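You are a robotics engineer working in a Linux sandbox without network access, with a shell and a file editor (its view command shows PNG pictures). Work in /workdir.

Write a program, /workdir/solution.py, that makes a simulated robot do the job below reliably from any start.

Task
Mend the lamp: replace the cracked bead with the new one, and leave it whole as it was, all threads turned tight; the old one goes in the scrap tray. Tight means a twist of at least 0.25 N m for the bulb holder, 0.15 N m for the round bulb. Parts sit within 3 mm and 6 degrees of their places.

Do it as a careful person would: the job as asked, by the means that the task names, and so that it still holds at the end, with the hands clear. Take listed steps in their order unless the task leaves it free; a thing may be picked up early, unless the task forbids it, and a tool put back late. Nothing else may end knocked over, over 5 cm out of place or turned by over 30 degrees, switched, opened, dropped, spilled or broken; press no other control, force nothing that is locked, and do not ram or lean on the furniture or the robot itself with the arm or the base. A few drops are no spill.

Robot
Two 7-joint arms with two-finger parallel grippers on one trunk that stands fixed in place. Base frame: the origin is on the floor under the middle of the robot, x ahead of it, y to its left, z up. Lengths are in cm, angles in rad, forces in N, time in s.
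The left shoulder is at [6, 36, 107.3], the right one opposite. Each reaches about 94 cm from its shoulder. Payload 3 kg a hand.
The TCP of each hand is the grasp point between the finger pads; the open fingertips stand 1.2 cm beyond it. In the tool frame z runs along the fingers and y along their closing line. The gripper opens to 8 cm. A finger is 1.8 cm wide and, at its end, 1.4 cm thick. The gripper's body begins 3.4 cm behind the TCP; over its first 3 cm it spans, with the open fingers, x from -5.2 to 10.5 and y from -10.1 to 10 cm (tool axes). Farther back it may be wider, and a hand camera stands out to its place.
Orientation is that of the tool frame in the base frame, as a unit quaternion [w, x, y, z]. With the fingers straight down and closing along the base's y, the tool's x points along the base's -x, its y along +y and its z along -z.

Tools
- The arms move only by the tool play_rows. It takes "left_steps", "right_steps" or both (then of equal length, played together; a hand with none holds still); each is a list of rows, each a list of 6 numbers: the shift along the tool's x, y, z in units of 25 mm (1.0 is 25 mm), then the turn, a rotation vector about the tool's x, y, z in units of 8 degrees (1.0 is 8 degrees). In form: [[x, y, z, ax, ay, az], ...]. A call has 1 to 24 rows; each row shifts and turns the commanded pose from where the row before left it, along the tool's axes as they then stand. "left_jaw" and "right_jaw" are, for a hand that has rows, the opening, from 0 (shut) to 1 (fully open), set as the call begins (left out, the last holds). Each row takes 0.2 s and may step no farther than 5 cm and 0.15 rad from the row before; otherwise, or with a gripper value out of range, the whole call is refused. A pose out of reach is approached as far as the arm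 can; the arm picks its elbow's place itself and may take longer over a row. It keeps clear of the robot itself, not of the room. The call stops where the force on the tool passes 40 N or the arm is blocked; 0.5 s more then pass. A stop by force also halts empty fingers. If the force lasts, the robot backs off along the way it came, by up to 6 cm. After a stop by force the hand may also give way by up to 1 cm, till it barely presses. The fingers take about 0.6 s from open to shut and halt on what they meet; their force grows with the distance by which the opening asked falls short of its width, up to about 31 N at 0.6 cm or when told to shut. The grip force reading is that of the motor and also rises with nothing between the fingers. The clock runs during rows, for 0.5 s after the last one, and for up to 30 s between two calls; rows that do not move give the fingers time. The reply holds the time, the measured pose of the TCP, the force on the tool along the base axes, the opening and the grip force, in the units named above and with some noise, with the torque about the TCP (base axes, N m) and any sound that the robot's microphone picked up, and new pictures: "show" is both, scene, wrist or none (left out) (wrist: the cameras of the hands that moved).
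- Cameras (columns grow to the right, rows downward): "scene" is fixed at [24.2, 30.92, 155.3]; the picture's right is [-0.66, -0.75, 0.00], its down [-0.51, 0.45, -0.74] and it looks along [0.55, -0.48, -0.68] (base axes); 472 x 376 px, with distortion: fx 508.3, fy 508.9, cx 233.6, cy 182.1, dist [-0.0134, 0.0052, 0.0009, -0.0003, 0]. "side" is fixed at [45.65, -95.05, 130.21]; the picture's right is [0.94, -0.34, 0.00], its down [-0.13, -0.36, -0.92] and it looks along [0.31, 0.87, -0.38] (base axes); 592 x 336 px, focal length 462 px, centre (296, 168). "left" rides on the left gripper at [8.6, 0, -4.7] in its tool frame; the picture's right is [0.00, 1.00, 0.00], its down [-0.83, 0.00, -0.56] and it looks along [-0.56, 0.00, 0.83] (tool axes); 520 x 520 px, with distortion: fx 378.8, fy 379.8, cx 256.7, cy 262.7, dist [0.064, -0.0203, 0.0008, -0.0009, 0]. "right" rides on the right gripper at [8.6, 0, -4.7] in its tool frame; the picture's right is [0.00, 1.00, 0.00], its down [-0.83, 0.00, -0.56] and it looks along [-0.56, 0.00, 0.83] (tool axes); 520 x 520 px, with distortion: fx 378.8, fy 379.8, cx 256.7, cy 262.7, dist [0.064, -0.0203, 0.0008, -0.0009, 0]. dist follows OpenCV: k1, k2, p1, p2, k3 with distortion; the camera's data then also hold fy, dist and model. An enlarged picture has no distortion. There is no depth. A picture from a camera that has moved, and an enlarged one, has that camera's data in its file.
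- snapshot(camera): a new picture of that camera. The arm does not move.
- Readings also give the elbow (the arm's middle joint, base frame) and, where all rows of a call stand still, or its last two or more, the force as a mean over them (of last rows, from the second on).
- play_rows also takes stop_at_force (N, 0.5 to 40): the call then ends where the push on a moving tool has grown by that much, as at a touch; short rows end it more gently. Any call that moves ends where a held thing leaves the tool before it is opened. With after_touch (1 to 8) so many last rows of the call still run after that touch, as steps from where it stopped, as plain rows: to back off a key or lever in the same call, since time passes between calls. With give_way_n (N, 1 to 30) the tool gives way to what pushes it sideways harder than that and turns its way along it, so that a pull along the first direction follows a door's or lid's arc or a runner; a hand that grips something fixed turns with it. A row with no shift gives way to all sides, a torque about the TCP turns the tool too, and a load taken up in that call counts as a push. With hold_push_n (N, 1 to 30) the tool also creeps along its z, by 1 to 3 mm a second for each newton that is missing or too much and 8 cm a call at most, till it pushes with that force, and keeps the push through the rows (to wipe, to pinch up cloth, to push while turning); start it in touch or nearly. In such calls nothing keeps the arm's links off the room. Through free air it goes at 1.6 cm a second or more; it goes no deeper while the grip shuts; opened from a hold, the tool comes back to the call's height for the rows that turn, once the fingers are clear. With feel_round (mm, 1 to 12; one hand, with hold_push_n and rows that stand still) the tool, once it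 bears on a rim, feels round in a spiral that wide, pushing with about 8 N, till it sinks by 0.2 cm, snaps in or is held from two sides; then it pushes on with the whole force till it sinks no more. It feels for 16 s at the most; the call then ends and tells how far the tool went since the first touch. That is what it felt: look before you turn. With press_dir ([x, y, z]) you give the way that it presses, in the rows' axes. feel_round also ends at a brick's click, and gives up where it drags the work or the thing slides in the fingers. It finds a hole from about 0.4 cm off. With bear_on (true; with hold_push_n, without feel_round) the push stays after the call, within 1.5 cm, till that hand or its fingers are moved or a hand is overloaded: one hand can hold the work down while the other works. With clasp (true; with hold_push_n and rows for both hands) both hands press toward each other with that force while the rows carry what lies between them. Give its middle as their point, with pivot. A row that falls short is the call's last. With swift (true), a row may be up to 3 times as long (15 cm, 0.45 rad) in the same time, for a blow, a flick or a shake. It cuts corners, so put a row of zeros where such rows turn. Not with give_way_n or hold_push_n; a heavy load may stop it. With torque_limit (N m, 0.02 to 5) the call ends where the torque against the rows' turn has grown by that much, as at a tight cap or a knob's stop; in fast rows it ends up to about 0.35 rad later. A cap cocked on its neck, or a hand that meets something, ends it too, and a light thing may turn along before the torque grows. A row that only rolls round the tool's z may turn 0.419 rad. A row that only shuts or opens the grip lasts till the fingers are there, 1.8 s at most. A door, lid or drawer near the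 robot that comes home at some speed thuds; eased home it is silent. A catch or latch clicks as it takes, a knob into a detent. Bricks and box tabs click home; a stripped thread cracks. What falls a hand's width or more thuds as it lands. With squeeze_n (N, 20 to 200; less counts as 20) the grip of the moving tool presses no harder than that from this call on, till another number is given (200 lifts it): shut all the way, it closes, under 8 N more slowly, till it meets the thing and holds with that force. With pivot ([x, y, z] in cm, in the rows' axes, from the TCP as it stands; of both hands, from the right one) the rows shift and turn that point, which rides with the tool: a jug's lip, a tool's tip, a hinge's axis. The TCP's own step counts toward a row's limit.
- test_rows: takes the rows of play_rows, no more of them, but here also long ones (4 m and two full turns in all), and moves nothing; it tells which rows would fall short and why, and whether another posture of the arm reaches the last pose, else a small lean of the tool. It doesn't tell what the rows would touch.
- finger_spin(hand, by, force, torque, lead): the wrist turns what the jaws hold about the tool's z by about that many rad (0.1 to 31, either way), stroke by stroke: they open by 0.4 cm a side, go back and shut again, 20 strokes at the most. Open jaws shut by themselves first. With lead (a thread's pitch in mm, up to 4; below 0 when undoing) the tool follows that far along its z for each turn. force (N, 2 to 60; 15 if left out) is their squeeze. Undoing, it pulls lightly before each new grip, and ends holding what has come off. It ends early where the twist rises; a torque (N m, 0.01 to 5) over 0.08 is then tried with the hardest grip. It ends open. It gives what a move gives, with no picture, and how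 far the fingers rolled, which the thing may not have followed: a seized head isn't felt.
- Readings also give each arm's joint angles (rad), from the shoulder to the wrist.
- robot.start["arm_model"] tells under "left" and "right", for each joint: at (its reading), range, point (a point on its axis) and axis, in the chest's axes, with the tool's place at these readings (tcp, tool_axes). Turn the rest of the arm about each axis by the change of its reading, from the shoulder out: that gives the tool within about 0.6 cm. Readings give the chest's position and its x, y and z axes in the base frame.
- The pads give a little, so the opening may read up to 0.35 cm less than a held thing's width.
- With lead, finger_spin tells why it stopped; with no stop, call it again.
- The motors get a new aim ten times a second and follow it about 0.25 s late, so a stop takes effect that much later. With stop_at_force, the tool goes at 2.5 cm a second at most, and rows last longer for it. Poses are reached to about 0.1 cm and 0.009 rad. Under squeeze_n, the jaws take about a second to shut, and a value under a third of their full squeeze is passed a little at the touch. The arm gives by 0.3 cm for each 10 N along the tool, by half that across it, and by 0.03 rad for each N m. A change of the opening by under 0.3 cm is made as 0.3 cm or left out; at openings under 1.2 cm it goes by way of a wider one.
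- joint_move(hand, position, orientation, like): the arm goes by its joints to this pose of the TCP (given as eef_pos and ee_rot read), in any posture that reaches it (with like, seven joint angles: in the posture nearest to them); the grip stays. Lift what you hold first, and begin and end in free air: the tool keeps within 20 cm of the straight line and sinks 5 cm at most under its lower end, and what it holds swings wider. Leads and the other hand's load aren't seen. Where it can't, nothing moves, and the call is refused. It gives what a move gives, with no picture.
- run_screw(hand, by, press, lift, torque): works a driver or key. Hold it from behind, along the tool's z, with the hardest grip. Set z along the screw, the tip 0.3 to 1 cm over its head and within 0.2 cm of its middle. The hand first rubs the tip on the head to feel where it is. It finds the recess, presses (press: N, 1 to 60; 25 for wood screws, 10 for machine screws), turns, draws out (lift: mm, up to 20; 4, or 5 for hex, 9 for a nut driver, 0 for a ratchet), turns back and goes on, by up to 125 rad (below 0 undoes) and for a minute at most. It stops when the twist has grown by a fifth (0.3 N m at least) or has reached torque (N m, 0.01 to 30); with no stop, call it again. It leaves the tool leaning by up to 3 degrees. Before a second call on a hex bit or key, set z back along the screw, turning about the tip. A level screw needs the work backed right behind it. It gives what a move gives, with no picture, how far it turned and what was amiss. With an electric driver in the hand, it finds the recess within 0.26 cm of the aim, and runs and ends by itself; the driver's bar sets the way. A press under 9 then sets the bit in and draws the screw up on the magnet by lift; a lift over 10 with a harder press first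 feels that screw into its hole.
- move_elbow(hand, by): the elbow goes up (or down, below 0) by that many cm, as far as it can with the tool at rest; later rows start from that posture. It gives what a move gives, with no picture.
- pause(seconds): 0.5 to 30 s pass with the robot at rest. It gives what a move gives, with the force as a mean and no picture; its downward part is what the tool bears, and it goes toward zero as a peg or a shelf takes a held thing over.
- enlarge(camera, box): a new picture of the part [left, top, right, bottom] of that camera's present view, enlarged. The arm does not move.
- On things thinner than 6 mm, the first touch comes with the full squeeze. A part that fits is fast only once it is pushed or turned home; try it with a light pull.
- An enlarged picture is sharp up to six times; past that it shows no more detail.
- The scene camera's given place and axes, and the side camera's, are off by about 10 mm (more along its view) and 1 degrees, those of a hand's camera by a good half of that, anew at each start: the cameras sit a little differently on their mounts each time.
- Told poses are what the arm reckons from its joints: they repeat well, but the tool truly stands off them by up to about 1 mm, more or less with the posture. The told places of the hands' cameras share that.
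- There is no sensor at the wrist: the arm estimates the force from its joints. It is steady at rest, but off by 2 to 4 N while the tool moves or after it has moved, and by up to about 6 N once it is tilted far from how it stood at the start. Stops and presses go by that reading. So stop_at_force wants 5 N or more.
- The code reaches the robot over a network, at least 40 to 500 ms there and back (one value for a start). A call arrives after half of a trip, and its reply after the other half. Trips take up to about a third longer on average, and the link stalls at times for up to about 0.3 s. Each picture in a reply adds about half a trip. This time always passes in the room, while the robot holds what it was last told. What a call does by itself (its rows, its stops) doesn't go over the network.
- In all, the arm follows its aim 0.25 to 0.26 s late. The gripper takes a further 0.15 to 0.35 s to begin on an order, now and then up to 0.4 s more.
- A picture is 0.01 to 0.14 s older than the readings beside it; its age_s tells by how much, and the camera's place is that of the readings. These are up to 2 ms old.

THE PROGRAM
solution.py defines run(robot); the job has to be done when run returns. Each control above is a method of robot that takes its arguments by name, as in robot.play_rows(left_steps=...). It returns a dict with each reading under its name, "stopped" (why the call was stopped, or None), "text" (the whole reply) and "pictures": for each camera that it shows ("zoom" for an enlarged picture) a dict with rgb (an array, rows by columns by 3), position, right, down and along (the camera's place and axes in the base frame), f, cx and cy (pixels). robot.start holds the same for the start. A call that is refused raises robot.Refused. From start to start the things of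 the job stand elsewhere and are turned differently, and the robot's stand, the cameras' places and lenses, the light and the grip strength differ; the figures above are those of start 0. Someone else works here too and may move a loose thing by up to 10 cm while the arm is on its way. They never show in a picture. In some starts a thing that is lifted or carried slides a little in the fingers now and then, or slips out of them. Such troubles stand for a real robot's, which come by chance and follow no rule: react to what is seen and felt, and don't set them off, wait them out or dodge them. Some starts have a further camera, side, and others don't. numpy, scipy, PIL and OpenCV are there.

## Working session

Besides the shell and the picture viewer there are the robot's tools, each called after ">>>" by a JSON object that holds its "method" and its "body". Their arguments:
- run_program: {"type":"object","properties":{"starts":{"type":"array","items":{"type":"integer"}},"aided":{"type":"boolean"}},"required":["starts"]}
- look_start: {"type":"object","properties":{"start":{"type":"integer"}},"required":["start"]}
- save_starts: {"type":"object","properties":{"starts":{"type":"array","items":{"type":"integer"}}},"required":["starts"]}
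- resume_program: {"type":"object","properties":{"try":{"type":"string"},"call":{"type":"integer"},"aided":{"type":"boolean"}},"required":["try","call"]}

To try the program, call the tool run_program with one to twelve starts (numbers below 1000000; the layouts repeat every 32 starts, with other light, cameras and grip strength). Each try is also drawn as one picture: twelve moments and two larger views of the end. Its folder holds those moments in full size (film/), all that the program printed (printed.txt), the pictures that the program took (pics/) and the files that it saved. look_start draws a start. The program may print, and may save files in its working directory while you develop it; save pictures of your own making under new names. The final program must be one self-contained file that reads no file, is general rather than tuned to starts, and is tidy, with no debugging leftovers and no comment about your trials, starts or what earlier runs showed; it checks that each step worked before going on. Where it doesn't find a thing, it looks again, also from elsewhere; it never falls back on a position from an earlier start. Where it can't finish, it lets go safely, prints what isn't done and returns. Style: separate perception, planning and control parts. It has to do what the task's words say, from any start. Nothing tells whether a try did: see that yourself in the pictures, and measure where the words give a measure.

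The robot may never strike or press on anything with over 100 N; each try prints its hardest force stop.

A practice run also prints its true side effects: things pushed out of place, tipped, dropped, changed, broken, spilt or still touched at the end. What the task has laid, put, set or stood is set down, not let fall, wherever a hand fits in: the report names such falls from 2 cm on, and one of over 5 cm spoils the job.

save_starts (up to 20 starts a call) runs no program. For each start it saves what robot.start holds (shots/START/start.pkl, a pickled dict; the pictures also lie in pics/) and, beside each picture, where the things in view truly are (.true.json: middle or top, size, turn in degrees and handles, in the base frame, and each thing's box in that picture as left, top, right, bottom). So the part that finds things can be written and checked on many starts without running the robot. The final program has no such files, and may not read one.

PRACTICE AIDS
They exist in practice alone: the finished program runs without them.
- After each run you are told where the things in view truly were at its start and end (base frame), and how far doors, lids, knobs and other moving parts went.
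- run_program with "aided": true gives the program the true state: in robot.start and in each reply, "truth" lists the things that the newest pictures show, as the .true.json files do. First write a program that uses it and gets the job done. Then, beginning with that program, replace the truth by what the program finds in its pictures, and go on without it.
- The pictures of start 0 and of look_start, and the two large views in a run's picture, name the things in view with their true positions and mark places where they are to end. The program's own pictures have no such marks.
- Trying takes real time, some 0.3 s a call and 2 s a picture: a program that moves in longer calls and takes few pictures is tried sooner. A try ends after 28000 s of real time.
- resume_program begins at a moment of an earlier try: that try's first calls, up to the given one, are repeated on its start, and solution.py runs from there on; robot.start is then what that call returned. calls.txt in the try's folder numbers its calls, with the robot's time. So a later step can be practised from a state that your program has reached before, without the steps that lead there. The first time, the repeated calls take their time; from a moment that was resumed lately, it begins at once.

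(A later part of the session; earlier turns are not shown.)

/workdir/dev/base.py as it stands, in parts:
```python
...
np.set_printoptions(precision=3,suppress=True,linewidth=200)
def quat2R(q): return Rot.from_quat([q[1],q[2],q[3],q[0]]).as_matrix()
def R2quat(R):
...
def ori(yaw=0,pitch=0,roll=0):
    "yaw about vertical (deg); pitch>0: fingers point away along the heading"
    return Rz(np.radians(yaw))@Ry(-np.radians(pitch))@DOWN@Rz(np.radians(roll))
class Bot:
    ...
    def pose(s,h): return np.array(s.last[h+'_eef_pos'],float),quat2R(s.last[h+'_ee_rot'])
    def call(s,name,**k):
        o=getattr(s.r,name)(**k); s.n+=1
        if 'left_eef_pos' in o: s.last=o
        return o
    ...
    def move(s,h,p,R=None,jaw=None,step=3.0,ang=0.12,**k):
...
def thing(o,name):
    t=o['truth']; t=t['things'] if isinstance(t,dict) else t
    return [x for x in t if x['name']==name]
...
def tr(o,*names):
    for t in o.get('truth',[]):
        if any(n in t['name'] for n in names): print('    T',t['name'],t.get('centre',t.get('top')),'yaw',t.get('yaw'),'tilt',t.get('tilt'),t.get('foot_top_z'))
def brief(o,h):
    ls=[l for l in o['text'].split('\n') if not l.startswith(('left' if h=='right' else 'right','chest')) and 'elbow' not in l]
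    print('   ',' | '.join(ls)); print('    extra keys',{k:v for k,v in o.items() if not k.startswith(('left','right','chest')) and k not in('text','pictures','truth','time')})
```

>>> {"method": "run_program", "body": {"starts": [0], "aided": true}}

```text
start 0: the program ran to its end; ended at 168 s after 20 calls; force stops 0; side effects: none; picture: runs/004_start0/film.png
truly, at the start (base frame, cm): marble lamp foot middle [70.8, -19.7, 80.5], turned -109.0 degrees; orange bead middle [70.6, -19.6, 77.9], turned -109.0 degrees; brass ring middle [70.6, -19.6, 80.1], turned -109.0 degrees; new bead middle [71.9, 0.8, 75.7], turned 101.0 degrees; brass ring middle [70.6, -19.6, 84.5], turned -109.0 degrees; black collar middle [70.6, -19.6, 85.6], turned -109.0 degrees; green enamel shade middle [70.6, -19.6, 89.1], turned -109.0 degrees; bulb holder middle [70.6, -19.6, 87.9], turned -109.0 degrees; round bulb middle [70.6, -19.6, 91.5], turned -109.0 degrees; cracked bead middle [70.6, -19.6, 82.3], turned -109.0 degrees; scrap top [86.3, -7.6, 74.4], turned -60.0 degrees
truly, at the end (base frame, cm): marble lamp foot middle [70.8, -19.6, 80.5], turned -108.0 degrees; orange bead middle [70.6, -19.5, 77.9], turned -108.0 degrees; brass ring middle [70.6, -19.5, 80.1], turned -108.0 degrees; new bead middle [71.9, 0.8, 75.7], turned 101.0 degrees; brass ring middle [70.6, -19.5, 84.5], turned -108.0 degrees; black collar middle [70.6, -19.5, 85.6], turned -108.0 degrees; green enamel shade middle [70.6, -19.5, 89.5], turned -114.0 degrees; bulb holder middle [70.6, -19.5, 88.3], turned -108.0 degrees; round bulb middle [70.6, -19.5, 91.9], turned -108.0 degrees; cracked bead middle [70.6, -19.5, 82.3], turned -108.0 degrees; scrap top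 [86.3, -7.6, 74.4], turned -60.0 degrees; bulb stand middle [85.0, -28.0, 75.0], turned -90.0 degrees; scrap tray middle [86.3, -7.6, 75.1], turned -60.0 degrees; silver valve middle [85.2, -49.7, 79.1], turned -90.0 degrees; lamp leaflet middle [106.5, -21.8, 87.3], turned -89.0 degrees; orange valve middle [92.4, -46.4, 79.1], turned -90.0 degrees
_force: [1.0, 0.3, -0.8] | right_mean force: [0.97, 0.23, -0.85] | right_moment: [0.12, 0.03, 0.05] | right_width: 6.67 | right_grip_force: 0.0 | right_joint angles: [-0.267, 0.588, 0.599, 1.723, -0.389, 0.946, -2.679] | fingers rolled: -3.142 | strokes: 2
    extra keys {'stopped': None, 'fingers rolled': -3.142, 'strokes': 2}
    T marble lamp foot [70.8, -19.7, 80.5] yaw -109.0 tilt 0 [74.0, 87.1]
    T bulb holder [70.6, -19.6, 88.1] yaw 71.0 tilt 0 [86.4, 89.8]
    T round bulb [70.6, -19.6, 91.8] yaw 71.0 tilt 0 [88.3, 95.2]
    time: 124.3 | right_eef_pos: [70.54, -19.63, 93.25] | right_ee_rot: [-0.004, 1.0, 0.011, 0.003] | right_wrist_force: [-0.1, 0.0, -1.3] | right_mean force: [-0.11, 0.0, -1.28] | right_moment: [0.03, -0.12, 0.09] | right_width: 6.67 | right_grip_force: 0.1 | right_joint angles: [-0.267, 0.583, 0.595, 1.726, -0.384, 0.942, -2.686] | fingers rolled: -3.142 | strokes: 2
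    extra keys {'stopped': None, 'fingers rolled': -3.142, 'strokes': 2}
    T marble lamp foot [70.8, -19.7, 80.5] yaw -109.0 tilt 0 [74.0, 87.1]
    T bulb holder [70.6, -19.6, 88.2] yaw -109.0 tilt 0 [86.5, 89.9]
    T round bulb [70.6, -19.6, 91.8] yaw -109.0 tilt 0 [88.4, 95.3]
    time: 145.8 | right_eef_pos: [70.65, -19.56, 93.3] | right_ee_rot: [-0.004, 1.0, 0.014, 0.002] | right_wrist_force: [1.2, 0.6, -0.7] | right_mean force: [1.08, 0.55, -0.63] | right_moment: [0.06, -0.07, 0.07] | right_width: 6.67 | right_grip_force: 0.0 | right_joint angles: [-0.26, 0.586, 0.592, 1.719, -0.382, 0.949, -2.691] | fingers rolled: -3.142 | strokes: 2
    extra keys {'stopped': None, 'fingers rolled': -3.142, 'strokes': 2}
    T marble lamp foot [70.8, -19.6, 80.5] yaw -108.0 tilt 0 [74.0, 87.1]
    T bulb holder [70.6, -19.5, 88.2] yaw 72.0 tilt 0 [86.5, 89.9]
    T round bulb [70.6, -19.5, 91.9] yaw 72.0 tilt 0 [88.4, 95.3]
    time: 167.0 | right_eef_pos: [70.58, -19.56, 93.38] | right_ee_rot: [-0.001, 1.0, 0.017, 0.002] | right_wrist_force: [0.2, -0.6, -1.3] | right_mean force: [0.13, -0.56, -1.13] | right_moment: [0.04, -0.04, -0.03] | right_width: 6.63 | right_grip_force: 0.0 | right_joint angles: [-0.257, 0.581, 0.586, 1.721, -0.382, 0.949, -2.695] | fingers rolled: -3.142 | strokes: 2
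    extra keys {'stopped': None, 'fingers rolled': -3.142, 'strokes': 2}
    T marble lamp foot [70.8, -19.6, 80.5] yaw -108.0 tilt 0 [74.0, 87.1]
    T bulb holder [70.6, -19.5, 88.3] yaw -108.0 tilt 0 [86.6, 90.0]
    T round bulb [70.6, -19.5, 91.9] yaw -108.0 tilt 0 [88.5, 95.4]
```

```bash
cd /workdir; head -30 runs/004_start0/printed.txt | cut -c1-520
```

```text
[1] t=1.9 move left -> [ 33  20 117] err [0.03 0.05 0.02] ang 0.28 F [-0.1, -2.2, 0.2] w 8.0 0.0
[2] t=5.1 move right -> [ 70.6 -19.6 102. ] err [0.05 0.03 0.02] ang 0.16 F [-0.1, -0.5, 0.9] w 8.0 0.1
[3] t=6.7 move right -> [ 70.6 -19.6  92.9] err [-0.03  0.02  0.05] ang 0.11 F [0.7, -0.1, 0.5] w 6.4 0.1
    T marble lamp foot [70.8, -19.7, 80.5] yaw -109.0 tilt 0 [74.0, 87.1]
    T bulb holder [70.6, -19.6, 87.9] yaw -109.0 tilt 0 [86.2, 89.6]
    T round bulb [70.6, -19.6, 91.5] yaw -109.0 tilt 0 [88.1, 95.0]
    time: 19.2 | right_eef_pos: [70.63, -19.64, 92.95] | right_ee_rot: [0.001, 1.0, 0.002, 0.0] | right_wrist_force: [0.5, 0.0, 0.4] | right_mean force: [0.52, 0.05, 0.35] | right_moment: [-0.02, -0.05, 0.08] | right_width: 6.67 | right_grip_force: 0.2 | right_joint angles: [-0.3, 0.611, 0.642, 1.714, -0.433, 0.963, -2.637] | fingers rolled: -3.142 | strokes: 2
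    extra keys {'stopped': None, 'fingers rolled': -3.142, 'strokes': 2}
    T marble lamp foot [70.8, -19.7, 80.5] yaw -109.0 tilt 0 [74.0, 87.1]
    T bulb holder [70.6, -19.6, 87.9] yaw 71.0 tilt 0 [86.2, 89.6]
    T round bulb [70.6, -19.6, 91.6] yaw 71.0 tilt 0 [88.1, 95.0]
    time: 40.0 | right_eef_pos: [70.57, -19.62, 93.01] | right_ee_rot: [0.002, 1.0, 0.003, 0.0] | right_wrist_force: [0.3, 1.8, 0.3] | right_mean force: [0.39, 1.78, 0.24] | right_moment: [-0.16, -0.09, -0.08] | right_width: 6.67 | right_grip_force: 0.0 | right_joint angles: [-0.286, 0.602, 0.625, 1.716, -0.421, 0.962, -2.648] | fingers rolled: -3.142 | strokes: 2
    extra keys {'stopped': None, 'fingers rolled': -3.142, 'strokes': 2}
    T marble lamp foot [70.8, -19.7, 80.5] yaw -109.0 tilt 0 [74.0, 87.1]
    T bulb holder [70.6, -19.6, 88.0] yaw -109.0 tilt 0 [86.3, 89.7]
    T round bulb [70.6, -19.6, 91.6] yaw -109.0 tilt 0 [88.2, 95.1]
    time: 61.3 | right_eef_pos: [70.55, -19.64, 93.08] | right_ee_rot: [0.002, 1.0, 0.005, 0.002] | right_wrist_force: [0.6, 0.8, -0.9] | right_mean force: [0.63, 0.68, -0.85] | right_moment: [-0.21, 0.09, 0.12] | right_width: 6.67 | right_grip_force: 0.0 | right_joint angles: [-0.276, 0.595, 0.613, 1.719, -0.41, 0.955, -2.658] | fingers rolled: -3.142 | strokes: 2
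    extra keys {'stopped': None, 'fingers rolled': -3.142, 'strokes': 2}
    T marble lamp foot [70.8, -19.7, 80.5] yaw -109.0 tilt 0 [74.0, 87.1]
    T bulb holder [70.6, -19.6, 88.0] yaw 71.0 tilt 0 [86.3, 89.7]
    T round bulb [70.6, -19.6, 91.7] yaw 71.0 tilt 0 [88.2, 95.1]
    time: 82.5 | right_eef_pos: [70.6, -19.64, 93.12] | right_ee_rot: [0.0, 1.0, 0.008, 0.003] | right_wrist_force: [0.2, 0.3, 0.3] | right_mean force: [0.2, 0.26, 0.23] | right_moment: [0.03, -0.07, 0.03] | right_width: 6.67 | right_grip_force: 0.0 | right_joint angles: [-0.269, 0.592, 0.602, 1.719, -0.401, 0.951, -2.669] | fingers rolled: -3.142 | strokes: 2
    extra keys {'stopped': None, 'fingers rolled': -3.142, 'strokes': 2}
    T marble lamp foot [70.8, -19.7, 80.5] yaw -109.0 tilt 0 [74.0, 87.1]
    T bulb holder [70.6, -19.6, 88.1] yaw -109.0 tilt 0 [86.4, 89.8]
    T round bulb [70.6, -19.6, 91.7] yaw -109.0 tilt 0 [88.3, 95.2]
    time: 103.4 | right_eef_pos: [70.62, -19.61, 93.19] | right_ee_rot: [-0.003, 1.0, 0.009, 0.003] | right_wrist_force: [1.0, 0.3, -0.8] | right_mean force: [0.97, 0.23, -0.85] | right_moment: [0.12, 0.03, 0.05] | right_width: 6.67 | right_grip_force: 0.0 | right_joint angles: [-0.267, 0.588, 0.599, 1.723, -0.389, 0.946, -2.679] | fingers rolled: -3.142 | strokes: 2
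    extra keys {'stopped': None, 'fingers rolled': -3.142, 'strokes': 2}
    T marble lamp foot [70.8, -19.7, 80.5] yaw -109.0 tilt 0 [74.0, 87.1]
    T bulb holder [70.6, -19.6, 88.1] yaw 71.0 tilt 0 [86.4, 89.8]
```

```bash
cd /workdir; cat >> dev/base.py <<'E'
def T(o,name,i=0):
    x=thing(o,name); return x[i] if x else {}
def yaws(o): return ' '.join(f"{n[:4]} {T(o,n).get('yaw')} z{T(o,n).get('foot_top_z',[0])[0]}" for n in('marble lamp foot','bulb holder','round bulb'))
def roll(b,h,deg,n=1,dz=0,still=0,**k):
    return b.call('play_rows',**{h+'_steps':[[0,0,dz/2.5/n,0,0,deg/8/n]]*n+[[0]*6]*still},**k)
E
cat > dev/e3.py <<'E'
def run(robot):
    b=Bot(robot)
    L=np.array(T(robot.start,'round bulb')['centre'][:2])
    b.move('left',[32,22,117],ori())
    b.move('right',[*L,104],ori())
    o=b.move('right',[*L,92.9],ori(),jaw=0.8)
    o=b.call('play_rows',right_steps=[[0]*6]*4,right_jaw=0); print(o['right_width'],o['right_grip_force'],o['right_wrist_force'],o['right_moment'])
    o=b.call('snapshot',camera='scene')
    for i in range(22):
        o=roll(b,'right',-0.5 if i<12 else -3,still=2)
        R=b.pose('right')[1]
        print(i,round(np.degrees(np.arctan2(-R[1,0],-R[0,0])),2),o['right_moment'],o['right_wrist_force'],yaws(o))
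    print(o['text'])
E
cat dev/base.py dev/e3.py > solution.py
```

```text
(no output)
```

>>> {"method": "run_program", "body": {"starts": [0,1,2,3], "aided": true}}

```text
start 0: the program ran to its end; ended at 41 s after 27 calls; force stops 0; side effects: bl bulb is still touched; picture: runs/005_start0/film.png
truly, at the start (base frame, cm): marble lamp foot middle [70.8, -19.7, 80.5], turned -109.0 degrees; orange bead middle [70.6, -19.6, 77.9], turned -109.0 degrees; brass ring middle [70.6, -19.6, 80.1], turned -109.0 degrees; new bead middle [71.9, 0.8, 75.7], turned 101.0 degrees; brass ring middle [70.6, -19.6, 84.5], turned -109.0 degrees; black collar middle [70.6, -19.6, 85.6], turned -109.0 degrees; green enamel shade middle [70.6, -19.6, 89.1], turned -109.0 degrees; bulb holder middle [70.6, -19.6, 87.9], turned -109.0 degrees; round bulb middle [70.6, -19.6, 91.5], turned -109.0 degrees; cracked bead middle [70.6, -19.6, 82.3], turned -109.0 degrees; scrap top [86.3, -7.6, 74.4], turned -60.0 degrees
truly, at the end (base frame, cm): marble lamp foot middle [70.8, -19.7, 80.5], turned -109.0 degrees; orange bead middle [70.6, -19.6, 77.9], turned -109.0 degrees; brass ring middle [70.6, -19.6, 80.1], turned -109.0 degrees; new bead middle [71.9, 0.8, 75.7], turned 101.0 degrees; brass ring middle [70.6, -19.6, 84.5], turned -109.0 degrees; black collar middle [70.6, -19.6, 85.6], turned -108.0 degrees; green enamel shade middle [70.6, -19.6, 89.1], turned -74.0 degrees; bulb holder middle [70.6, -19.6, 87.9], turned -74.0 degrees; round bulb middle [70.6, -19.6, 91.5], turned -73.0 degrees; cracked bead middle [70.6, -19.6, 82.3], turned -109.0 degrees; scrap top [86.3, -7.6, 74.4], turned -60.0 degrees; bulb stand middle [85.0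, -28.0, 75.0], turned -90.0 degrees; scrap tray middle [86.3, -7.6, 75.1], turned -60.0 degrees; silver valve middle [85.2, -49.7, 79.1], turned -90.0 degrees; lamp leaflet middle [106.5, -21.8, 87.3], turned -89.0 degrees; orange valve middle [92.4, -46.4, 79.1], turned -90.0 degrees
6 [-0.1, -0.06, -0.06] [0.4, 0.3, 0.5] marb -109.0 z74.0 bulb -107.0 z86.2 roun -107.0 z88.1
6 3.21 [-0.1, -0.03, 0.05] [0.6, 0.3, 0.2] marb -109.0 z74.0 bulb -106.0 z86.2 roun -106.0 z88.1
7 3.67 [-0.11, 0.03, 0.1] [0.9, 0.6, 0.3] marb -109.0 z74.0 bulb -106.0 z86.2 roun -106.0 z88.1
8 4.24 [-0.14, 0.06, 0.04] [0.8, 0.6, 0.4] marb -109.0 z74.0 bulb -105.0 z86.2 roun -105.0 z88.1
9 4.7 [-0.11, 0.03, 0.04] [0.8, 0.2, 0.5] marb -109.0 z74.0 bulb -105.0 z86.2 roun -105.0 z88.1
10 5.27 [-0.1, -0.07, 0.06] [0.7, 0.1, 0.5] marb -109.0 z74.0 bulb -104.0 z86.2 roun -104.0 z88.1
11 5.73 [-0.1, -0.1, 0.05] [0.8, 0.1, 0.4] marb -109.0 z74.0 bulb -104.0 z86.2 roun -104.0 z88.1
12 8.83 [-0.04, 0.01, -0.03] [0.7, 0.2, 0.6] marb -109.0 z74.0 bulb -101.0 z86.2 roun -101.0 z88.1
13 11.71 [0.01, 0.04, -0.07] [0.6, 0.1, 0.3] marb -109.0 z74.0 bulb -98.0 z86.2 roun -98.0 z88.1
14 14.82 [-0.01, -0.16, -0.06] [-0.6, 0.2, 0.1] marb -109.0 z74.0 bulb -95.0 z86.2 roun -95.0 z88.1
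15 17.83 [-0.03, -0.06, 0.03] [0.4, 0.0, 0.3] marb -109.0 z74.0 bulb -92.0 z86.2 roun -92.0 z88.1
16 20.87 [-0.01, -0.04, 0.08] [0.1, 0.3, -0.3] marb -109.0 z74.0 bulb -89.0 z86.2 roun -89.0 z88.1
17 23.9 [-0.06, -0.07, 0.09] [0.0, 1.2, -0.7] marb -109.0 z74.0 bulb -86.0 z86.2 roun -86.0 z88.1
18 26.93 [0.03, -0.04, -0.03] [0.1, 0.6, -0.7] marb -109.0 z74.0 bulb -83.0 z86.2 roun -83.0 z88.1
19 29.91 [-0.04, -0.12, -0.03] [0.3, 0.4, -0.1] marb -109.0 z74.0 bulb -80.0 z86.2 roun -80.0 z88.1
20 32.77 [-0.07, -0.07, 0.06] [0.1, 0.5, 0.4] marb -109.0 z74.0 bulb -77.0 z86.2 roun -77.0 z88.1
21 36.0 [-0.1, -0.19, -0.01] [-0.4, 1.2, -0.1] marb -109.0 z74.0 bulb -74.0 z86.2 roun -73.0 z88.1
time: 40.7
left_eef_pos: [32.03, 21.98, 116.98]
left_ee_rot: [-0.001, 0.001, 1.0, 0.0]
left_wrist_force: [-1.3, -0.1, -0.5]
left_mean force: [-1.25, -0.08, -0.48]
left_moment: [0.04, -0.31, 0.07]
left_width: 8.0
left_grip_force: 0.2
left_joint angles: [0.595, -0.853, -0.073, 2.548, -0.054, 1.447, 0.553]
left_elbow: [-8.89, 46.8, 134.32]
right_eef_pos: [70.59, -19.64, 92.88]
right_ee_rot: [0.0, -0.309, 0.951, 0.002]
right_wrist_force: [-0.4, 1.2, -0.1]
right_mean force: [-0.35, 1.25, 0.15]
right_moment: [-0.1, -0.19, -0.01]
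right_width: 4.33
right_grip_force: 31.2
right_joint angles: [0.047, 0.52, 0.229, 1.728, -0.14, 0.909, -0.295]
right_elbow: [28.61, -33.1, 130.7]
right joints allow a turn about the tool's z of: [2.967, -3.665]
chest position: [0.0, 0.0, 107.31]
chest axes: [[1.0, 0.0, 0.0], [0.0, 1.0, 0.0], [0.0, 0.0, 1.0]]

start 1: the program ran to its end; ended at 45 s after 27 calls; force stops 0; side effects: bl bulb is still touched; picture: runs/005_start1/film.png
truly, at the start (base frame, cm): marble lamp foot middle [68.6, 3.4, 80.5], turned -100.0 degrees; orange bead middle [68.4, 3.5, 77.9], turned -100.0 degrees; brass ring middle [68.4, 3.5, 80.1], turned -100.0 degrees; new bead middle [60.5, 16.6, 75.7], turned 178.0 degrees; brass ring middle [68.4, 3.5, 84.5], turned -100.0 degrees; black collar middle [68.4, 3.5, 85.6], turned -100.0 degrees; green enamel shade middle [68.4, 3.5, 89.1], turned -100.0 degrees; bulb holder middle [68.4, 3.5, 87.9], turned -100.0 degrees; round bulb middle [68.4, 3.5, 91.5], turned -100.0 degrees; cracked bead middle [68.4, 3.5, 82.3], turned -100.0 degrees; scrap top [82.4, 12.7, 74.4], turned -86.0 degrees; drying tea towel middle [63.9, 54.8, 118.6], its own corners [[64.4, 43.9, 106.8], [64.6, 65.9, 108.5], [63.3, 64.8, 107.4], [63.7, 42.9, 109.3]], 6% lying open; bulb stand middle [80.0, -13.0, 75.0], turned -90.0 degrees; silver valve middle [80.2, -34.7, 79.1], turned -90.0 degrees
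truly, at the end (base frame, cm): marble lamp foot middle [68.7, 3.6, 80.5], turned -98.0 degrees; orange bead middle [68.5, 3.6, 77.9], turned -98.0 degrees; brass ring middle [68.5, 3.6, 80.1], turned -98.0 degrees; new bead middle [60.5, 16.6, 75.7], turned 178.0 degrees; brass ring middle [68.5, 3.6, 84.5], turned -97.0 degrees; black collar middle [68.5, 3.6, 85.6], turned -97.0 degrees; green enamel shade middle [68.4, 3.6, 89.1], turned -64.0 degrees; bulb holder middle [68.5, 3.6, 87.9], turned -64.0 degrees; round bulb middle [68.5, 3.6, 91.5], turned -64.0 degrees; cracked bead middle [68.5, 3.6, 82.3], turned -98.0 degrees; scrap top [82.4, 12.7, 74.4], turned -86.0 degrees; scrap tray middle [82.4, 12.7, 75.1], turned -86.0 degrees; bulb stand middle [80.0, -13.0, 75.0], turned -90.0 degrees; lamp leaflet middle [100.4, -3.7, 87.3], turned -96.0 degrees; orange valve middle [87.4, -31.4, 79.1], turned -90.0 degrees; silver valve middle [80.2, -34.7, 79.1], turned -90.0 degrees
-98.0 z88.1
5 2.41 [0.06, -0.03, -0.21] [0.1, 0.1, 0.6] marb -99.0 z74.0 bulb -97.0 z86.2 roun -97.0 z88.1
6 2.98 [0.14, -0.02, -0.13] [-0.1, -0.3, 0.8] marb -99.0 z74.0 bulb -97.0 z86.2 roun -97.0 z88.1
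7 3.44 [0.23, -0.05, -0.11] [-0.1, -0.4, 1.0] marb -99.0 z74.0 bulb -96.0 z86.2 roun -96.0 z88.1
8 4.13 [0.29, -0.06, -0.11] [-0.3, -1.7, 0.8] marb -99.0 z74.0 bulb -96.0 z86.2 roun -96.0 z88.1
9 4.47 [0.45, -0.02, -0.11] [-0.9, -2.0, -0.2] marb -99.0 z74.0 bulb -95.0 z86.2 roun -95.0 z88.1
10 4.93 [0.25, 0.01, -0.11] [-0.8, -2.4, 0.2] marb -99.0 z74.0 bulb -95.0 z86.2 roun -95.0 z88.1
11 5.62 [0.22, 0.11, -0.09] [-0.4, -1.1, 0.9] marb -99.0 z74.0 bulb -94.0 z86.2 roun -94.0 z88.1
12 8.72 [0.08, 0.02, -0.05] [-1.1, 0.2, 1.3] marb -99.0 z74.0 bulb -91.0 z86.2 roun -91.0 z88.1
13 11.48 [0.07, -0.25, -0.05] [-1.8, -0.4, -0.3] marb -99.0 z74.0 bulb -88.0 z86.2 roun -88.0 z88.1
14 14.59 [0.21, -0.19, 0.02] [-1.0, 0.6, 0.3] marb -99.0 z74.0 bulb -85.0 z86.2 roun -85.0 z88.1
15 17.61 [0.28, 0.08, -0.1] [-0.6, 0.5, 0.7] marb -98.0 z74.0 bulb -82.0 z86.2 roun -82.0 z88.1
16 20.51 [0.45, -0.13, 0.02] [-1.9, -0.8, -0.7] marb -98.0 z74.0 bulb -79.0 z86.2 roun -79.0 z88.1
17 23.54 [0.22, -0.19, -0.03] [-2.0, -0.8, 0.2] marb -98.0 z74.0 bulb -76.0 z86.2 roun -76.0 z88.1
18 26.35 [0.27, -0.08, 0.0] [-0.8, -2.3, -0.1] marb -98.0 z74.0 bulb -73.0 z86.2 roun -73.0 z88.1
19 29.55 [0.21, -0.14, -0.1] [-1.5, -0.6, -0.9] marb -98.0 z74.0 bulb -70.0 z86.2 roun -70.0 z88.1
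20 32.41 [0.08, 0.05, -0.13] [0.4, 0.2, 1.0] marb -98.0 z74.0 bulb -67.0 z86.2 roun -67.0 z88.1
21 35.64 [0.21, -0.15, -0.01] [-0.7, -1.8, 0.4] marb -98.0 z74.0 bulb -64.0 z86.2 roun -64.0 z88.1
time: 44.9
left_eef_pos: [31.97, 22.0, 116.98]
left_ee_rot: [0.0, 0.0, 1.0, 0.0]
left_wrist_force: [1.3, 0.8, 0.0]
left_mean force: [1.21, 0.76, -0.04]
left_moment: [0.02, 0.11, -0.01]
left_width: 7.99
left_grip_force: 0.1
left_joint angles: [0.311, -0.864, 0.129, 2.548, 0.099, 1.452, 0.384]
left_elbow: [-12.11, 40.71, 134.01]
right_eef_pos: [68.39, 3.6, 92.91]
right_ee_rot: [-0.001, -0.306, 0.952, 0.004]
right_wrist_force: [-0.7, -1.8, 0.4]
right_mean force: [-0.54, -1.82, 0.58]
right_moment: [0.21, -0.15, -0.01]
right_width: 4.24
right_grip_force: 37.9
right_joint angles: [0.368, 0.764, 0.274, 1.326, -0.204, 1.079, 0.045]
right_elbow: [31.0, -23.99, 124.6]
right joints allow a turn about the tool's z of: [2.269, -4.014]
chest position: [0.0, 0.02, 107.3]
chest axes: [[1.0, 0.0, 0.0], [0.0, 1.0, 0.0], [0.0, 0.0, 1.0]]

start 2: the program ran to its end; ended at 43 s after 27 calls; force stops 0; side effects: bl bulb is still touched; picture: runs/005_start2/film.png
truly, at the start (base frame, cm): marble lamp foot middle [78.6, -6.7, 80.5], turned -77.0 degrees; orange bead middle [78.4, -6.8, 77.9], turned -77.0 degrees; brass ring middle [78.4, -6.8, 80.1], turned -77.0 degrees; new bead middle [58.1, 6.2, 75.7], turned -109.0 degrees; brass ring middle [78.4, -6.8, 84.5], turned -77.0 degrees; black collar middle [78.4, -6.8, 85.6], turned -77.0 degrees; green enamel shade middle [78.4, -6.8, 89.1], turned -77.0 degrees; bulb holder middle [78.4, -6.8, 87.9], turned -77.0 degrees; round bulb middle [78.4, -6.8, 91.5], turned -77.0 degrees; cracked bead middle [78.4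, -6.8, 82.3], turned -77.0 degrees; scrap top [74.3, 8.0, 74.4], turned 114.0 degrees; drying tea towel middle [63.9, 49.8, 118.6], its own corners [[64.4, 38.9, 106.8], [64.6, 60.9, 108.5], [63.3, 59.8, 107.4], [63.7, 37.9, 109.3]], 6% lying open; drying tea towel middle [72.0, 49.1, 95.2], its own corners [[73.3, 36.8, 85.4], [73.2, 59.2, 85.2], [71.4, 60.7, 84.1], [71.3, 38.3, 83.9]], 5% lying open; scrap tray middle [74.3, 8.0, 75.1], turned 114.0 degrees
truly, at the end (base frame, cm): marble lamp foot middle [78.6, -6.8, 80.6], turned -76.0 degrees; orange bead middle [78.4, -6.8, 77.9], turned -76.0 degrees; brass ring middle [78.4, -6.8, 80.1], turned -76.0 degrees; new bead middle [58.1, 6.2, 75.7], turned -109.0 degrees; brass ring middle [78.4, -6.8, 84.5], turned -76.0 degrees; black collar middle [78.4, -6.8, 85.6], turned -75.0 degrees; green enamel shade middle [78.4, -6.9, 89.1], turned -42.0 degrees; bulb holder middle [78.4, -6.8, 87.9], turned -42.0 degrees; round bulb middle [78.4, -6.9, 91.5], turned -42.0 degrees; cracked bead middle [78.4, -6.8, 82.3], turned -76.0 degrees; scrap top [74.3, 8.0, 74.4], turned 114.0 degrees; bulb stand middle [80.0, -18.0, 75.0], turned -90.0 degrees; scrap tray middle [74.3, 8.0, 75.1], turned 114.0 degrees; lamp leaflet middle [103.5, -6.8, 87.3], turned -89.0 degrees; orange valve middle [87.4, -36.4, 79.1], turned -90.0 degrees; silver valve middle [80.2, -39.7, 79.1], turned -90.0 degrees
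 2.75 [0.14, -0.21, -0.24] [-1.4, -1.1, -0.2] marb -76.0 z74.0 bulb -74.0 z86.2 roun -74.0 z88.1
6 3.09 [0.16, -0.21, -0.24] [-1.0, -1.4, -0.3] marb -76.0 z74.0 bulb -74.0 z86.2 roun -74.0 z88.1
7 3.55 [0.17, -0.2, -0.22] [-2.3, 0.4, -0.1] marb -76.0 z74.0 bulb -74.0 z86.2 roun -74.0 z88.1
8 4.01 [0.16, -0.23, -0.24] [-1.2, -1.0, -0.1] marb -76.0 z74.0 bulb -73.0 z86.2 roun -73.0 z88.1
9 4.47 [0.17, -0.22, -0.22] [-0.9, -1.6, 0.0] marb -76.0 z74.0 bulb -73.0 z86.2 roun -73.0 z88.1
10 5.16 [0.27, -0.19, -0.26] [-1.1, -0.6, 0.1] marb -76.0 z74.0 bulb -72.0 z86.2 roun -72.0 z88.1
11 5.62 [0.09, -0.23, -0.19] [-2.2, 1.0, 0.1] marb -76.0 z74.0 bulb -72.0 z86.2 roun -72.0 z88.1
12 8.49 [0.0, -0.23, -0.2] [-0.9, 0.4, 0.6] marb -76.0 z74.0 bulb -69.0 z86.2 roun -69.0 z88.1
13 11.93 [0.06, -0.2, -0.15] [-1.6, 1.0, 0.4] marb -76.0 z74.0 bulb -66.0 z86.2 roun -66.0 z88.1
14 14.59 [0.08, -0.26, -0.16] [-2.8, 1.6, 0.2] marb -76.0 z74.0 bulb -63.0 z86.2 roun -63.0 z88.1
15 17.61 [0.03, -0.2, -0.25] [-2.4, 1.6, 0.3] marb -76.0 z74.0 bulb -60.0 z86.2 roun -60.0 z88.1
16 20.73 [-0.01, -0.07, -0.17] [-1.8, 2.1, 0.2] marb -76.0 z74.0 bulb -57.0 z86.2 roun -57.0 z88.1
17 23.77 [0.03, -0.15, -0.1] [-2.0, 2.1, -0.2] marb -76.0 z74.0 bulb -54.0 z86.2 roun -54.0 z88.1
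18 26.71 [0.07, -0.09, -0.14] [-1.4, 1.6, -0.5] marb -76.0 z74.0 bulb -51.0 z86.2 roun -51.0 z88.1
19 29.55 [0.11, -0.1, -0.19] [-1.0, 1.7, -0.2] marb -76.0 z74.0 bulb -48.0 z86.2 roun -48.0 z88.1
20 32.74 [0.28, -0.08, -0.17] [-1.2, 1.9, 1.3] marb -76.0 z74.0 bulb -45.0 z86.2 roun -45.0 z88.1
21 35.75 [0.28, 0.0, -0.06] [-0.7, 3.1, 1.4] marb -76.0 z74.0 bulb -42.0 z86.2 roun -42.0 z88.1
time: 43.3
left_eef_pos: [32.02, 22.02, 116.95]
left_ee_rot: [0.0, 0.0, 1.0, 0.0]
left_wrist_force: [1.2, -1.0, -0.1]
left_mean force: [1.16, -1.03, -0.09]
left_moment: [0.07, 0.1, -0.13]
left_width: 8.0
left_grip_force: 0.1
left_joint angles: [0.356, -0.857, 0.098, 2.548, 0.075, 1.449, 0.41]
left_elbow: [-11.61, 41.7, 134.2]
right_eef_pos: [78.46, -6.72, 92.89]
right_ee_rot: [0.0, -0.307, 0.952, 0.002]
right_wrist_force: [-0.7, 3.1, 1.4]
right_mean force: [-0.79, 3.05, 1.42]
right_moment: [0.28, 0.0, -0.06]
right_width: 4.29
right_grip_force: 40.2
right_joint angles: [0.243, 0.965, 0.258, 0.969, -0.222, 1.234, -0.159]
right_elbow: [35.09, -26.61, 118.8]
right joints allow a turn about the tool's z of: [2.443, -3.665]
chest position: [-0.03, 0.01, 107.32]
chest axes: [[1.0, 0.0, 0.0001], [0.0, 1.0, -0.0001], [-0.0001, 0.0001, 1.0]]

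start 3: the program ran to its end; ended at 38 s after 27 calls; force stops 0; side effects: bl bulb is still touched; picture: runs/005_start3/film.png
truly, at the start (base frame, cm): marble lamp foot middle [76.7, -24.4, 80.5], turned -94.0 degrees; orange bead middle [76.5, -24.4, 77.9], turned -94.0 degrees; brass ring middle [76.5, -24.4, 80.1], turned -94.0 degrees; new bead middle [68.8, -11.5, 75.7], turned 173.0 degrees; brass ring middle [76.5, -24.4, 84.5], turned -94.0 degrees; black collar middle [76.5, -24.4, 85.6], turned -94.0 degrees; green enamel shade middle [76.5, -24.4, 89.1], turned -94.0 degrees; bulb holder middle [76.5, -24.4, 87.9], turned -94.0 degrees; round bulb middle [76.5, -24.4, 91.5], turned -94.0 degrees; cracked bead middle [76.5, -24.4, 82.3], turned -94.0 degrees; scrap top [86.2, -6.7, 74.4], turned -73.0 degrees; drying tea towel middle [73.9, 34.8, 118.6], its own corners [[74.4, 23.9, 106.8], [74.6, 45.9, 108.5], [73.3, 44.8, 107.4], [73.7, 22.9, 109.3]], 6% lying open; drying tea towel middle [82.0, 34.1, 95.2], its own corners [[83.3, 21.8, 85.4], [83.2, 44.2, 85.2], [81.4, 45.7, 84.1], [81.3, 23.3, 83.9]], 5% lying open
truly, at the end (base frame, cm): marble lamp foot middle [76.7, -24.4, 80.5], turned -94.0 degrees; orange bead middle [76.5, -24.4, 77.9], turned -93.0 degrees; brass ring middle [76.5, -24.4, 80.1], turned -93.0 degrees; new bead middle [68.8, -11.5, 75.7], turned 173.0 degrees; brass ring middle [76.5, -24.4, 84.5], turned -93.0 degrees; black collar middle [76.5, -24.4, 85.6], turned -92.0 degrees; green enamel shade middle [76.5, -24.4, 89.1], turned -58.0 degrees; bulb holder middle [76.5, -24.4, 87.9], turned -58.0 degrees; round bulb middle [76.5, -24.4, 91.5], turned -58.0 degrees; cracked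 bead middle [76.5, -24.4, 82.3], turned -93.0 degrees; scrap top [86.2, -6.7, 74.4], turned -73.0 degrees; bulb stand middle [90.0, -33.0, 75.0], turned -90.0 degrees; scrap tray middle [86.2, -6.7, 75.1], turned -73.0 degrees; lamp leaflet middle [110.3, -21.9, 87.3], turned -86.0 degrees; silver valve middle [90.2, -54.7, 79.1], turned -90.0 degrees; orange valve middle [97.4, -51.4, 79.1], turned -90.0 degrees
2.86 [0.0, 0.15, -0.27] [0.9, -0.9, 0.3] marb -94.0 z74.0 bulb -91.0 z86.2 roun -91.0 z88.1
6 3.32 [-0.05, 0.08, -0.31] [0.2, -0.9, 0.5] marb -94.0 z74.0 bulb -90.0 z86.2 roun -90.0 z88.1
7 3.67 [-0.02, 0.06, -0.2] [0.5, -0.9, 0.5] marb -94.0 z74.0 bulb -90.0 z86.2 roun -90.0 z88.1
8 4.13 [-0.01, 0.09, -0.2] [0.3, -1.3, 0.1] marb -94.0 z74.0 bulb -90.0 z86.2 roun -90.0 z88.1
9 4.81 [0.07, 0.12, -0.25] [0.4, -1.3, 0.2] marb -94.0 z74.0 bulb -89.0 z86.2 roun -89.0 z88.1
10 5.16 [0.07, 0.11, -0.22] [0.2, -1.1, 0.7] marb -94.0 z74.0 bulb -89.0 z86.2 roun -89.0 z88.1
11 5.84 [0.14, 0.05, -0.15] [-0.5, -1.4, 0.6] marb -94.0 z74.0 bulb -88.0 z86.2 roun -88.0 z88.1
12 8.83 [-0.12, 0.09, -0.19] [-0.2, -0.1, -0.8] marb -94.0 z74.0 bulb -85.0 z86.2 roun -85.0 z88.1
13 11.93 [0.04, -0.21, -0.22] [0.5, -1.0, -0.3] marb -94.0 z74.0 bulb -82.0 z86.2 roun -82.0 z88.1
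14 14.82 [-0.02, 0.0, -0.04] [-0.3, -0.4, 0.4] marb -94.0 z74.0 bulb -79.0 z86.2 roun -79.0 z88.1
15 17.72 [0.01, 0.13, -0.14] [1.3, -0.7, 1.2] marb -94.0 z74.0 bulb -76.0 z86.2 roun -76.0 z88.1
16 20.85 [0.0, 0.06, -0.3] [-0.3, -1.2, -0.1] marb -94.0 z74.0 bulb -73.0 z86.2 roun -73.0 z88.1
17 23.79 [-0.05, 0.09, -0.21] [0.9, -0.8, 0.7] marb -94.0 z74.0 bulb -70.0 z86.2 roun -70.0 z88.1
18 26.93 [0.0, -0.07, -0.04] [-1.4, -1.0, 0.2] marb -94.0 z74.0 bulb -67.0 z86.2 roun -67.0 z88.1
19 29.91 [-0.24, 0.16, -0.17] [0.6, -0.2, -0.9] marb -94.0 z74.0 bulb -64.0 z86.2 roun -64.0 z88.1
20 32.88 [0.06, 0.19, -0.14] [-0.6, -0.3, -0.2] marb -94.0 z74.0 bulb -61.0 z86.2 roun -61.0 z88.1
21 35.89 [-0.06, -0.06, -0.09] [1.8, -3.0, -1.3] marb -94.0 z74.0 bulb -58.0 z86.2 roun -58.0 z88.1
time: 37.6
left_eef_pos: [32.06, 22.02, 116.95]
left_ee_rot: [-0.001, -0.001, 1.0, 0.0]
left_wrist_force: [0.7, 0.3, 1.3]
left_mean force: [0.79, 0.31, 1.38]
left_moment: [-0.06, 0.07, -0.12]
left_width: 8.0
left_grip_force: 0.1
left_joint angles: [0.461, -0.853, 0.023, 2.55, 0.017, 1.445, 0.473]
left_elbow: [-10.5, 43.98, 134.3]
right_eef_pos: [76.51, -24.43, 92.84]
right_ee_rot: [0.001, -0.308, 0.951, -0.003]
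right_wrist_force: [1.8, -3.0, -1.3]
right_mean force: [1.33, -2.06, -1.22]
right_moment: [-0.06, -0.06, -0.09]
right_width: 4.32
right_grip_force: 28.8
right_joint angles: [0.016, 0.665, 0.188, 1.485, -0.145, 1.004, -0.384]
right_elbow: [31.81, -34.09, 127.2]
right joints allow a turn about the tool's z of: [2.793, -3.491]
chest position: [-0.0, -0.02, 107.29]
chest axes: [[1.0, 0.0, 0.0], [0.0, 1.0, 0.0001], [0.0, -0.0001, 1.0]]
```

```bash
cd /workdir; for s in 0 1 2 3; do sed -n 4,11p runs/005_start$s/printed.txt | cut -c1-120; echo; done
python3 - <<'E'
import re
s=open('dev/base.py').read()
s=s.replace("def quat2R","_LOG=open('log.txt','w')\nimport builtins\ndef print(*a): builtins.print(*a,file=_LOG,flush=True)\ndef quat2R",1)
open('dev/base.py','w').write(s)
E
cat > dev/e4.py <<'E'
def run(robot):
    b=Bot(robot)
    L=np.array(T(robot.start,'round bulb')['centre'][:2])
    b.move('left',[32,22,117],ori())
    b.move('right',[*L,104],ori())
    o=b.move('right',[*L,92.9],ori(),jaw=0.8)
    o=b.call('snapshot',camera='scene')
    for i in range(5):
        o=b.call('finger_spin',hand='right',by=-18,force=15,lead=-1.0)
        brief(o,'right'); print(yaws(o))
        if b.last['right_width']<4.7: break
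    o=b.call('snapshot',camera='right')
    p,R=b.pose('right')
    o=b.move('right',p+[0,0,3],show='both'); tr(o,'foot','holder','bulb','shade','collar')
E
cat dev/base.py dev/e4.py > solution.py
```

```text
4.33 30.7 [0.5, -0.1, 0.2] [-0.08, 0.02, 0.04]
0 0.46 [-0.23, 0.0, -0.01] [0.4, 0.2, 0.1] marb -109.0 z74.0 bulb -109.0 z86.2 roun -109.0 z88.1
1 0.8 [-0.19, 0.03, -0.05] [0.3, 0.2, 0.4] marb -109.0 z74.0 bulb -109.0 z86.2 roun -109.0 z88.1
2 1.15 [-0.11, -0.01, -0.07] [0.6, 0.4, 0.4] marb -109.0 z74.0 bulb -108.0 z86.2 roun -108.0 z88.1
3 1.83 [-0.12, -0.11, -0.07] [0.3, 0.4, 0.4] marb -109.0 z74.0 bulb -108.0 z86.2 roun -108.0 z88.1
4 2.18 [-0.12, -0.14, -0.04] [0.2, 0.6, 0.5] marb -109.0 z74.0 bulb -107.0 z86.2 roun -107.0 z88.1
5 2.86 [-0.1, -0.06, -0.06] [0.4, 0.3, 0.5] marb -109.0 z74.0 bulb -107.0 z86.2 roun -107.0 z88.1
6 3.21 [-0.1, -0.03, 0.05] [0.6, 0.3, 0.2] marb -109.0 z74.0 bulb -106.0 z86.2 roun -106.0 z88.1

4.29 41.3 [-1.8, -2.5, 1.1] [0.35, 0.11, 0.04]
0 0.12 [0.29, 0.09, -0.07] [-0.2, -1.8, 0.5] marb -100.0 z74.0 bulb -100.0 z86.2 roun -100.0 z88.1
1 0.46 [0.19, 0.13, -0.12] [0.3, -2.5, 0.5] marb -100.0 z74.0 bulb -99.0 z86.2 roun -99.0 z88.1
2 0.92 [0.13, 0.16, -0.02] [0.5, -2.2, 0.7] marb -100.0 z74.0 bulb -99.0 z86.2 roun -99.0 z88.1
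3 1.6 [0.23, 0.16, -0.08] [1.1, -1.2, 1.2] marb -100.0 z74.0 bulb -98.0 z86.2 roun -98.0 z88.1
4 1.95 [0.02, -0.11, -0.23] [0.5, -0.4, 0.6] marb -99.0 z74.0 bulb -98.0 z86.2 roun -98.0 z88.1
5 2.41 [0.06, -0.03, -0.21] [0.1, 0.1, 0.6] marb -99.0 z74.0 bulb -97.0 z86.2 roun -97.0 z88.1
6 2.98 [0.14, -0.02, -0.13] [-0.1, -0.3, 0.8] marb -99.0 z74.0 bulb -97.0 z86.2 roun -97.0 z88.1

4.3 40.6 [-1.3, 0.9, -0.6] [0.13, -0.13, -0.23]
0 0.23 [0.12, -0.19, -0.22] [-0.9, -0.7, -0.5] marb -77.0 z74.0 bulb -76.0 z86.2 roun -76.0 z88.1
1 0.69 [0.18, -0.16, -0.25] [-1.8, 0.3, -0.6] marb -77.0 z74.0 bulb -76.0 z86.2 roun -76.0 z88.1
2 1.15 [0.16, -0.16, -0.26] [-2.2, 0.2, -0.5] marb -77.0 z74.0 bulb -76.0 z86.2 roun -76.0 z88.1
3 1.6 [0.13, -0.19, -0.24] [-2.2, 0.2, -0.3] marb -77.0 z74.0 bulb -75.0 z86.2 roun -75.0 z88.1
4 2.18 [0.2, -0.18, -0.23] [-2.4, 0.2, -0.4] marb -76.0 z74.0 bulb -75.0 z86.2 roun -75.0 z88.1
5 2.75 [0.14, -0.21, -0.24] [-1.4, -1.1, -0.2] marb -76.0 z74.0 bulb -74.0 z86.2 roun -74.0 z88.1
6 3.09 [0.16, -0.21, -0.24] [-1.0, -1.4, -0.3] marb -76.0 z74.0 bulb -74.0 z86.2 roun -74.0 z88.1

4.32 30.0 [-0.6, -0.7, -1.7] [-0.03, -0.11, -0.27]
0 0.34 [-0.08, 0.07, -0.38] [0.7, -0.2, -0.6] marb -94.0 z74.0 bulb -93.0 z86.2 roun -93.0 z88.1
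1 0.8 [-0.07, -0.03, -0.32] [-0.1, 0.0, -0.3] marb -94.0 z74.0 bulb -93.0 z86.2 roun -93.0 z88.1
2 1.15 [0.04, 0.1, -0.31] [-0.1, -1.1, 0.0] marb -94.0 z74.0 bulb -93.0 z86.2 roun -93.0 z88.1
3 1.6 [0.06, 0.05, -0.27] [-0.1, -1.4, 0.9] marb -94.0 z74.0 bulb -92.0 z86.2 roun -92.0 z88.1
4 2.18 [0.01, 0.06, -0.27] [0.0, -0.8, 1.1] marb -94.0 z74.0 bulb -92.0 z86.2 roun -92.0 z88.1
5 2.86 [0.0, 0.15, -0.27] [0.9, -0.9, 0.3] marb -94.0 z74.0 bulb -91.0 z86.2 roun -91.0 z88.1
6 3.32 [-0.05, 0.08, -0.31] [0.2, -0.9, 0.5] marb -94.0 z74.0 bulb -90.0 z86.2 roun -90.0 z88.1
```

>>> {"method": "run_program", "body": {"starts": [0], "aided": true}}

```text
start 0: the program ran to its end; ended at 242 s after 10 calls; force stops 0; side effects: bl bulb is still touched; picture: runs/006_start0/film.png
truly, at the start (base frame, cm): marble lamp foot middle [70.8, -19.7, 80.5], turned -109.0 degrees; orange bead middle [70.6, -19.6, 77.9], turned -109.0 degrees; brass ring middle [70.6, -19.6, 80.1], turned -109.0 degrees; new bead middle [71.9, 0.8, 75.7], turned 101.0 degrees; brass ring middle [70.6, -19.6, 84.5], turned -109.0 degrees; black collar middle [70.6, -19.6, 85.6], turned -109.0 degrees; green enamel shade middle [70.6, -19.6, 89.1], turned -109.0 degrees; bulb holder middle [70.6, -19.6, 87.9], turned -109.0 degrees; round bulb middle [70.6, -19.6, 91.5], turned -109.0 degrees; cracked bead middle [70.6, -19.6, 82.3], turned -109.0 degrees; scrap top [86.3, -7.6, 74.4], turned -60.0 degrees
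truly, at the end (base frame, cm): marble lamp foot middle [70.8, -19.6, 80.5], turned -109.0 degrees; orange bead middle [70.6, -19.6, 77.9], turned -109.0 degrees; brass ring middle [70.6, -19.6, 80.1], turned -108.0 degrees; new bead middle [71.9, 0.8, 75.7], turned 101.0 degrees; brass ring middle [70.6, -19.6, 84.5], turned -108.0 degrees; black collar middle [70.6, -19.6, 85.6], turned -108.0 degrees; green enamel shade middle [70.6, -19.6, 89.5], turned -65.0 degrees; bulb holder middle [70.6, -19.6, 88.3], turned -57.0 degrees; round bulb middle [70.5, -19.6, 96.3], turned 122.0 degrees; cracked bead middle [70.6, -19.6, 82.3], turned -108.0 degrees; scrap top [86.3, -7.6, 74.4], turned -60.0 degrees; bulb stand middle [85.0, -28.0, 75.0], turned -90.0 degrees; scrap tray middle [86.3, -7.6, 75.1], turned -60.0 degrees; silver valve middle [85.2, -49.7, 79.1], turned -90.0 degrees; lamp leaflet middle [106.5, -21.8, 87.3], turned -89.0 degrees; orange valve middle [92.4, -46.4, 79.1], turned -90.0 degrees
```

```bash
cd /workdir; d=$(ls -d runs/* | tail -1); ls $d; cat $d/log.txt | cut -c1-900
```

```text
calls.txt
film
film.png
log.txt
pics
printed.txt
solution.py
[1] t=2.1 move left -> [ 32  22 117] err [ 0.07 -0.03 -0.06] ang 0.28 F [-0.1, -1.6, 0.5] w 8.0 0.0
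[2] t=5.3 move right -> [ 70.6 -19.6 104. ] err [0.07 0.04 0.09] ang 0.11 F [0.2, 0.4, 0.2] w 8.0 0.0
[3] t=6.9 move right -> [ 70.6 -19.6  92.9] err [-0.05  0.    0.02] ang 0.11 F [0.3, 0.4, 1.2] w 6.4 0.0
    time: 77.1 | right_eef_pos: [70.55, -19.67, 93.23] | right_ee_rot: [0.007, 0.905, 0.426, 0.001] | right_wrist_force: [-0.5, 0.2, -0.7] | right_mean force: [-0.5, 0.23, -0.59] | right_moment: [0.13, -0.24, 0.08] | right_width: 6.63 | right_grip_force: 0.2 | right_joint angles: [-0.37, 0.637, 0.733, 1.714, -0.517, 0.988, -3.464] | fingers rolled: -16.581 | strokes: 6
    extra keys {'stopped': None, 'fingers rolled': -16.581, 'strokes': 6}
marb -109.0 z74.0 bulb 121.0 z86.4 roun 121.0 z88.4
    time: 142.4 | right_eef_pos: [70.53, -19.63, 93.54] | right_ee_rot: [-0.001, 0.903, 0.43, -0.004] | right_wrist_force: [0.1, -1.0, -0.2] | right_mean force: [0.17, -1.21, -0.17] | right_moment: [0.05, -0.1, 0.09] | right_width: 6.63 | right_grip_force: 0.1 | right_joint angles: [-0.363, 0.634, 0.724, 1.702, -0.483, 1.004, -3.494] | fingers rolled: -12.566 | strokes: 5
    extra keys {'stopped': None, 'fingers rolled': -12.566, 'strokes': 5}
marb -109.0 z74.0 bulb -57.0 z86.6 roun 121.0 z88.6
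    time: 207.3 | right_eef_pos: [70.53, -19.64, 94.03] | right_ee_rot: [0.002, 0.902, 0.432, -0.003] | right_wrist_force: [0.1, 0.9, 0.1] | right_mean force: [0.02, 0.82, 0.17] | right_moment: [-0.05, -0.16, 0.1] | right_width: 6.67 | right_grip_force: 0.1 | right_joint angles: [-0.354, 0.62, 0.716, 1.703, -0.475, 1.004, -3.503] | fingers rolled: -12.566 | strokes: 5
    extra keys {'stopped': None, 'fingers rolled': -12.566, 'strokes': 5}
marb -109.0 z74.0 bulb -57.0 z86.6 roun 121.0 z89.2
    time: 239.8 | right_eef_pos: [70.51, -19.6, 94.76] | right_ee_rot: [0.003, 0.901, 0.433, 0.0] | right_wrist_force: [0.3, 0.1, -0.5] | right_moment: [0.07, 0.01, 0.04] | right_width: 4.37 | right_grip_force: 17.9 | right_joint angles: [-0.356, 0.606, 0.717, 1.705, -0.464, 1.007, -3.51] | fingers rolled: -6.283 | strokes: 3 | stopped: it has come off its thread and is still held
    extra keys {'stopped': 'it has come off its thread and is still held', 'fingers rolled': -6.283, 'strokes': 3}
marb -109.0 z74.0 bulb -57.0 z86.6 roun 122.0 z89.9
[10] t=241.3 move right -> [ 70.51 -19.6   97.76] err [-0.01 -0.04 -0.08] ang 0.16 F [0.5, 0.5, -1.6] w 4.33 29.9
    T marble lamp foot [70.8, -19.6, 80.5] yaw -109.0 tilt 0 [74.0, 87.1]
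    T black collar [70.6, -19.6, 85.6] yaw -108.0 tilt 0 [85.0, 86.2]
    T green enamel shade [70.6, -19.6, 89.5] yaw -65.0 tilt 0 [88.3, 90.7]
    T bulb holder [70.6, -19.6, 88.3] yaw -57.0 tilt 0 [86.6, 90.0]
    T round bulb [70.5, -19.6, 96.3] yaw 122.0 tilt 0 [92.8, 99.7]
    T bulb stand [85.0, -28.0, 75.0] yaw -90.0 tilt 0 [74.0, 76.0]
```

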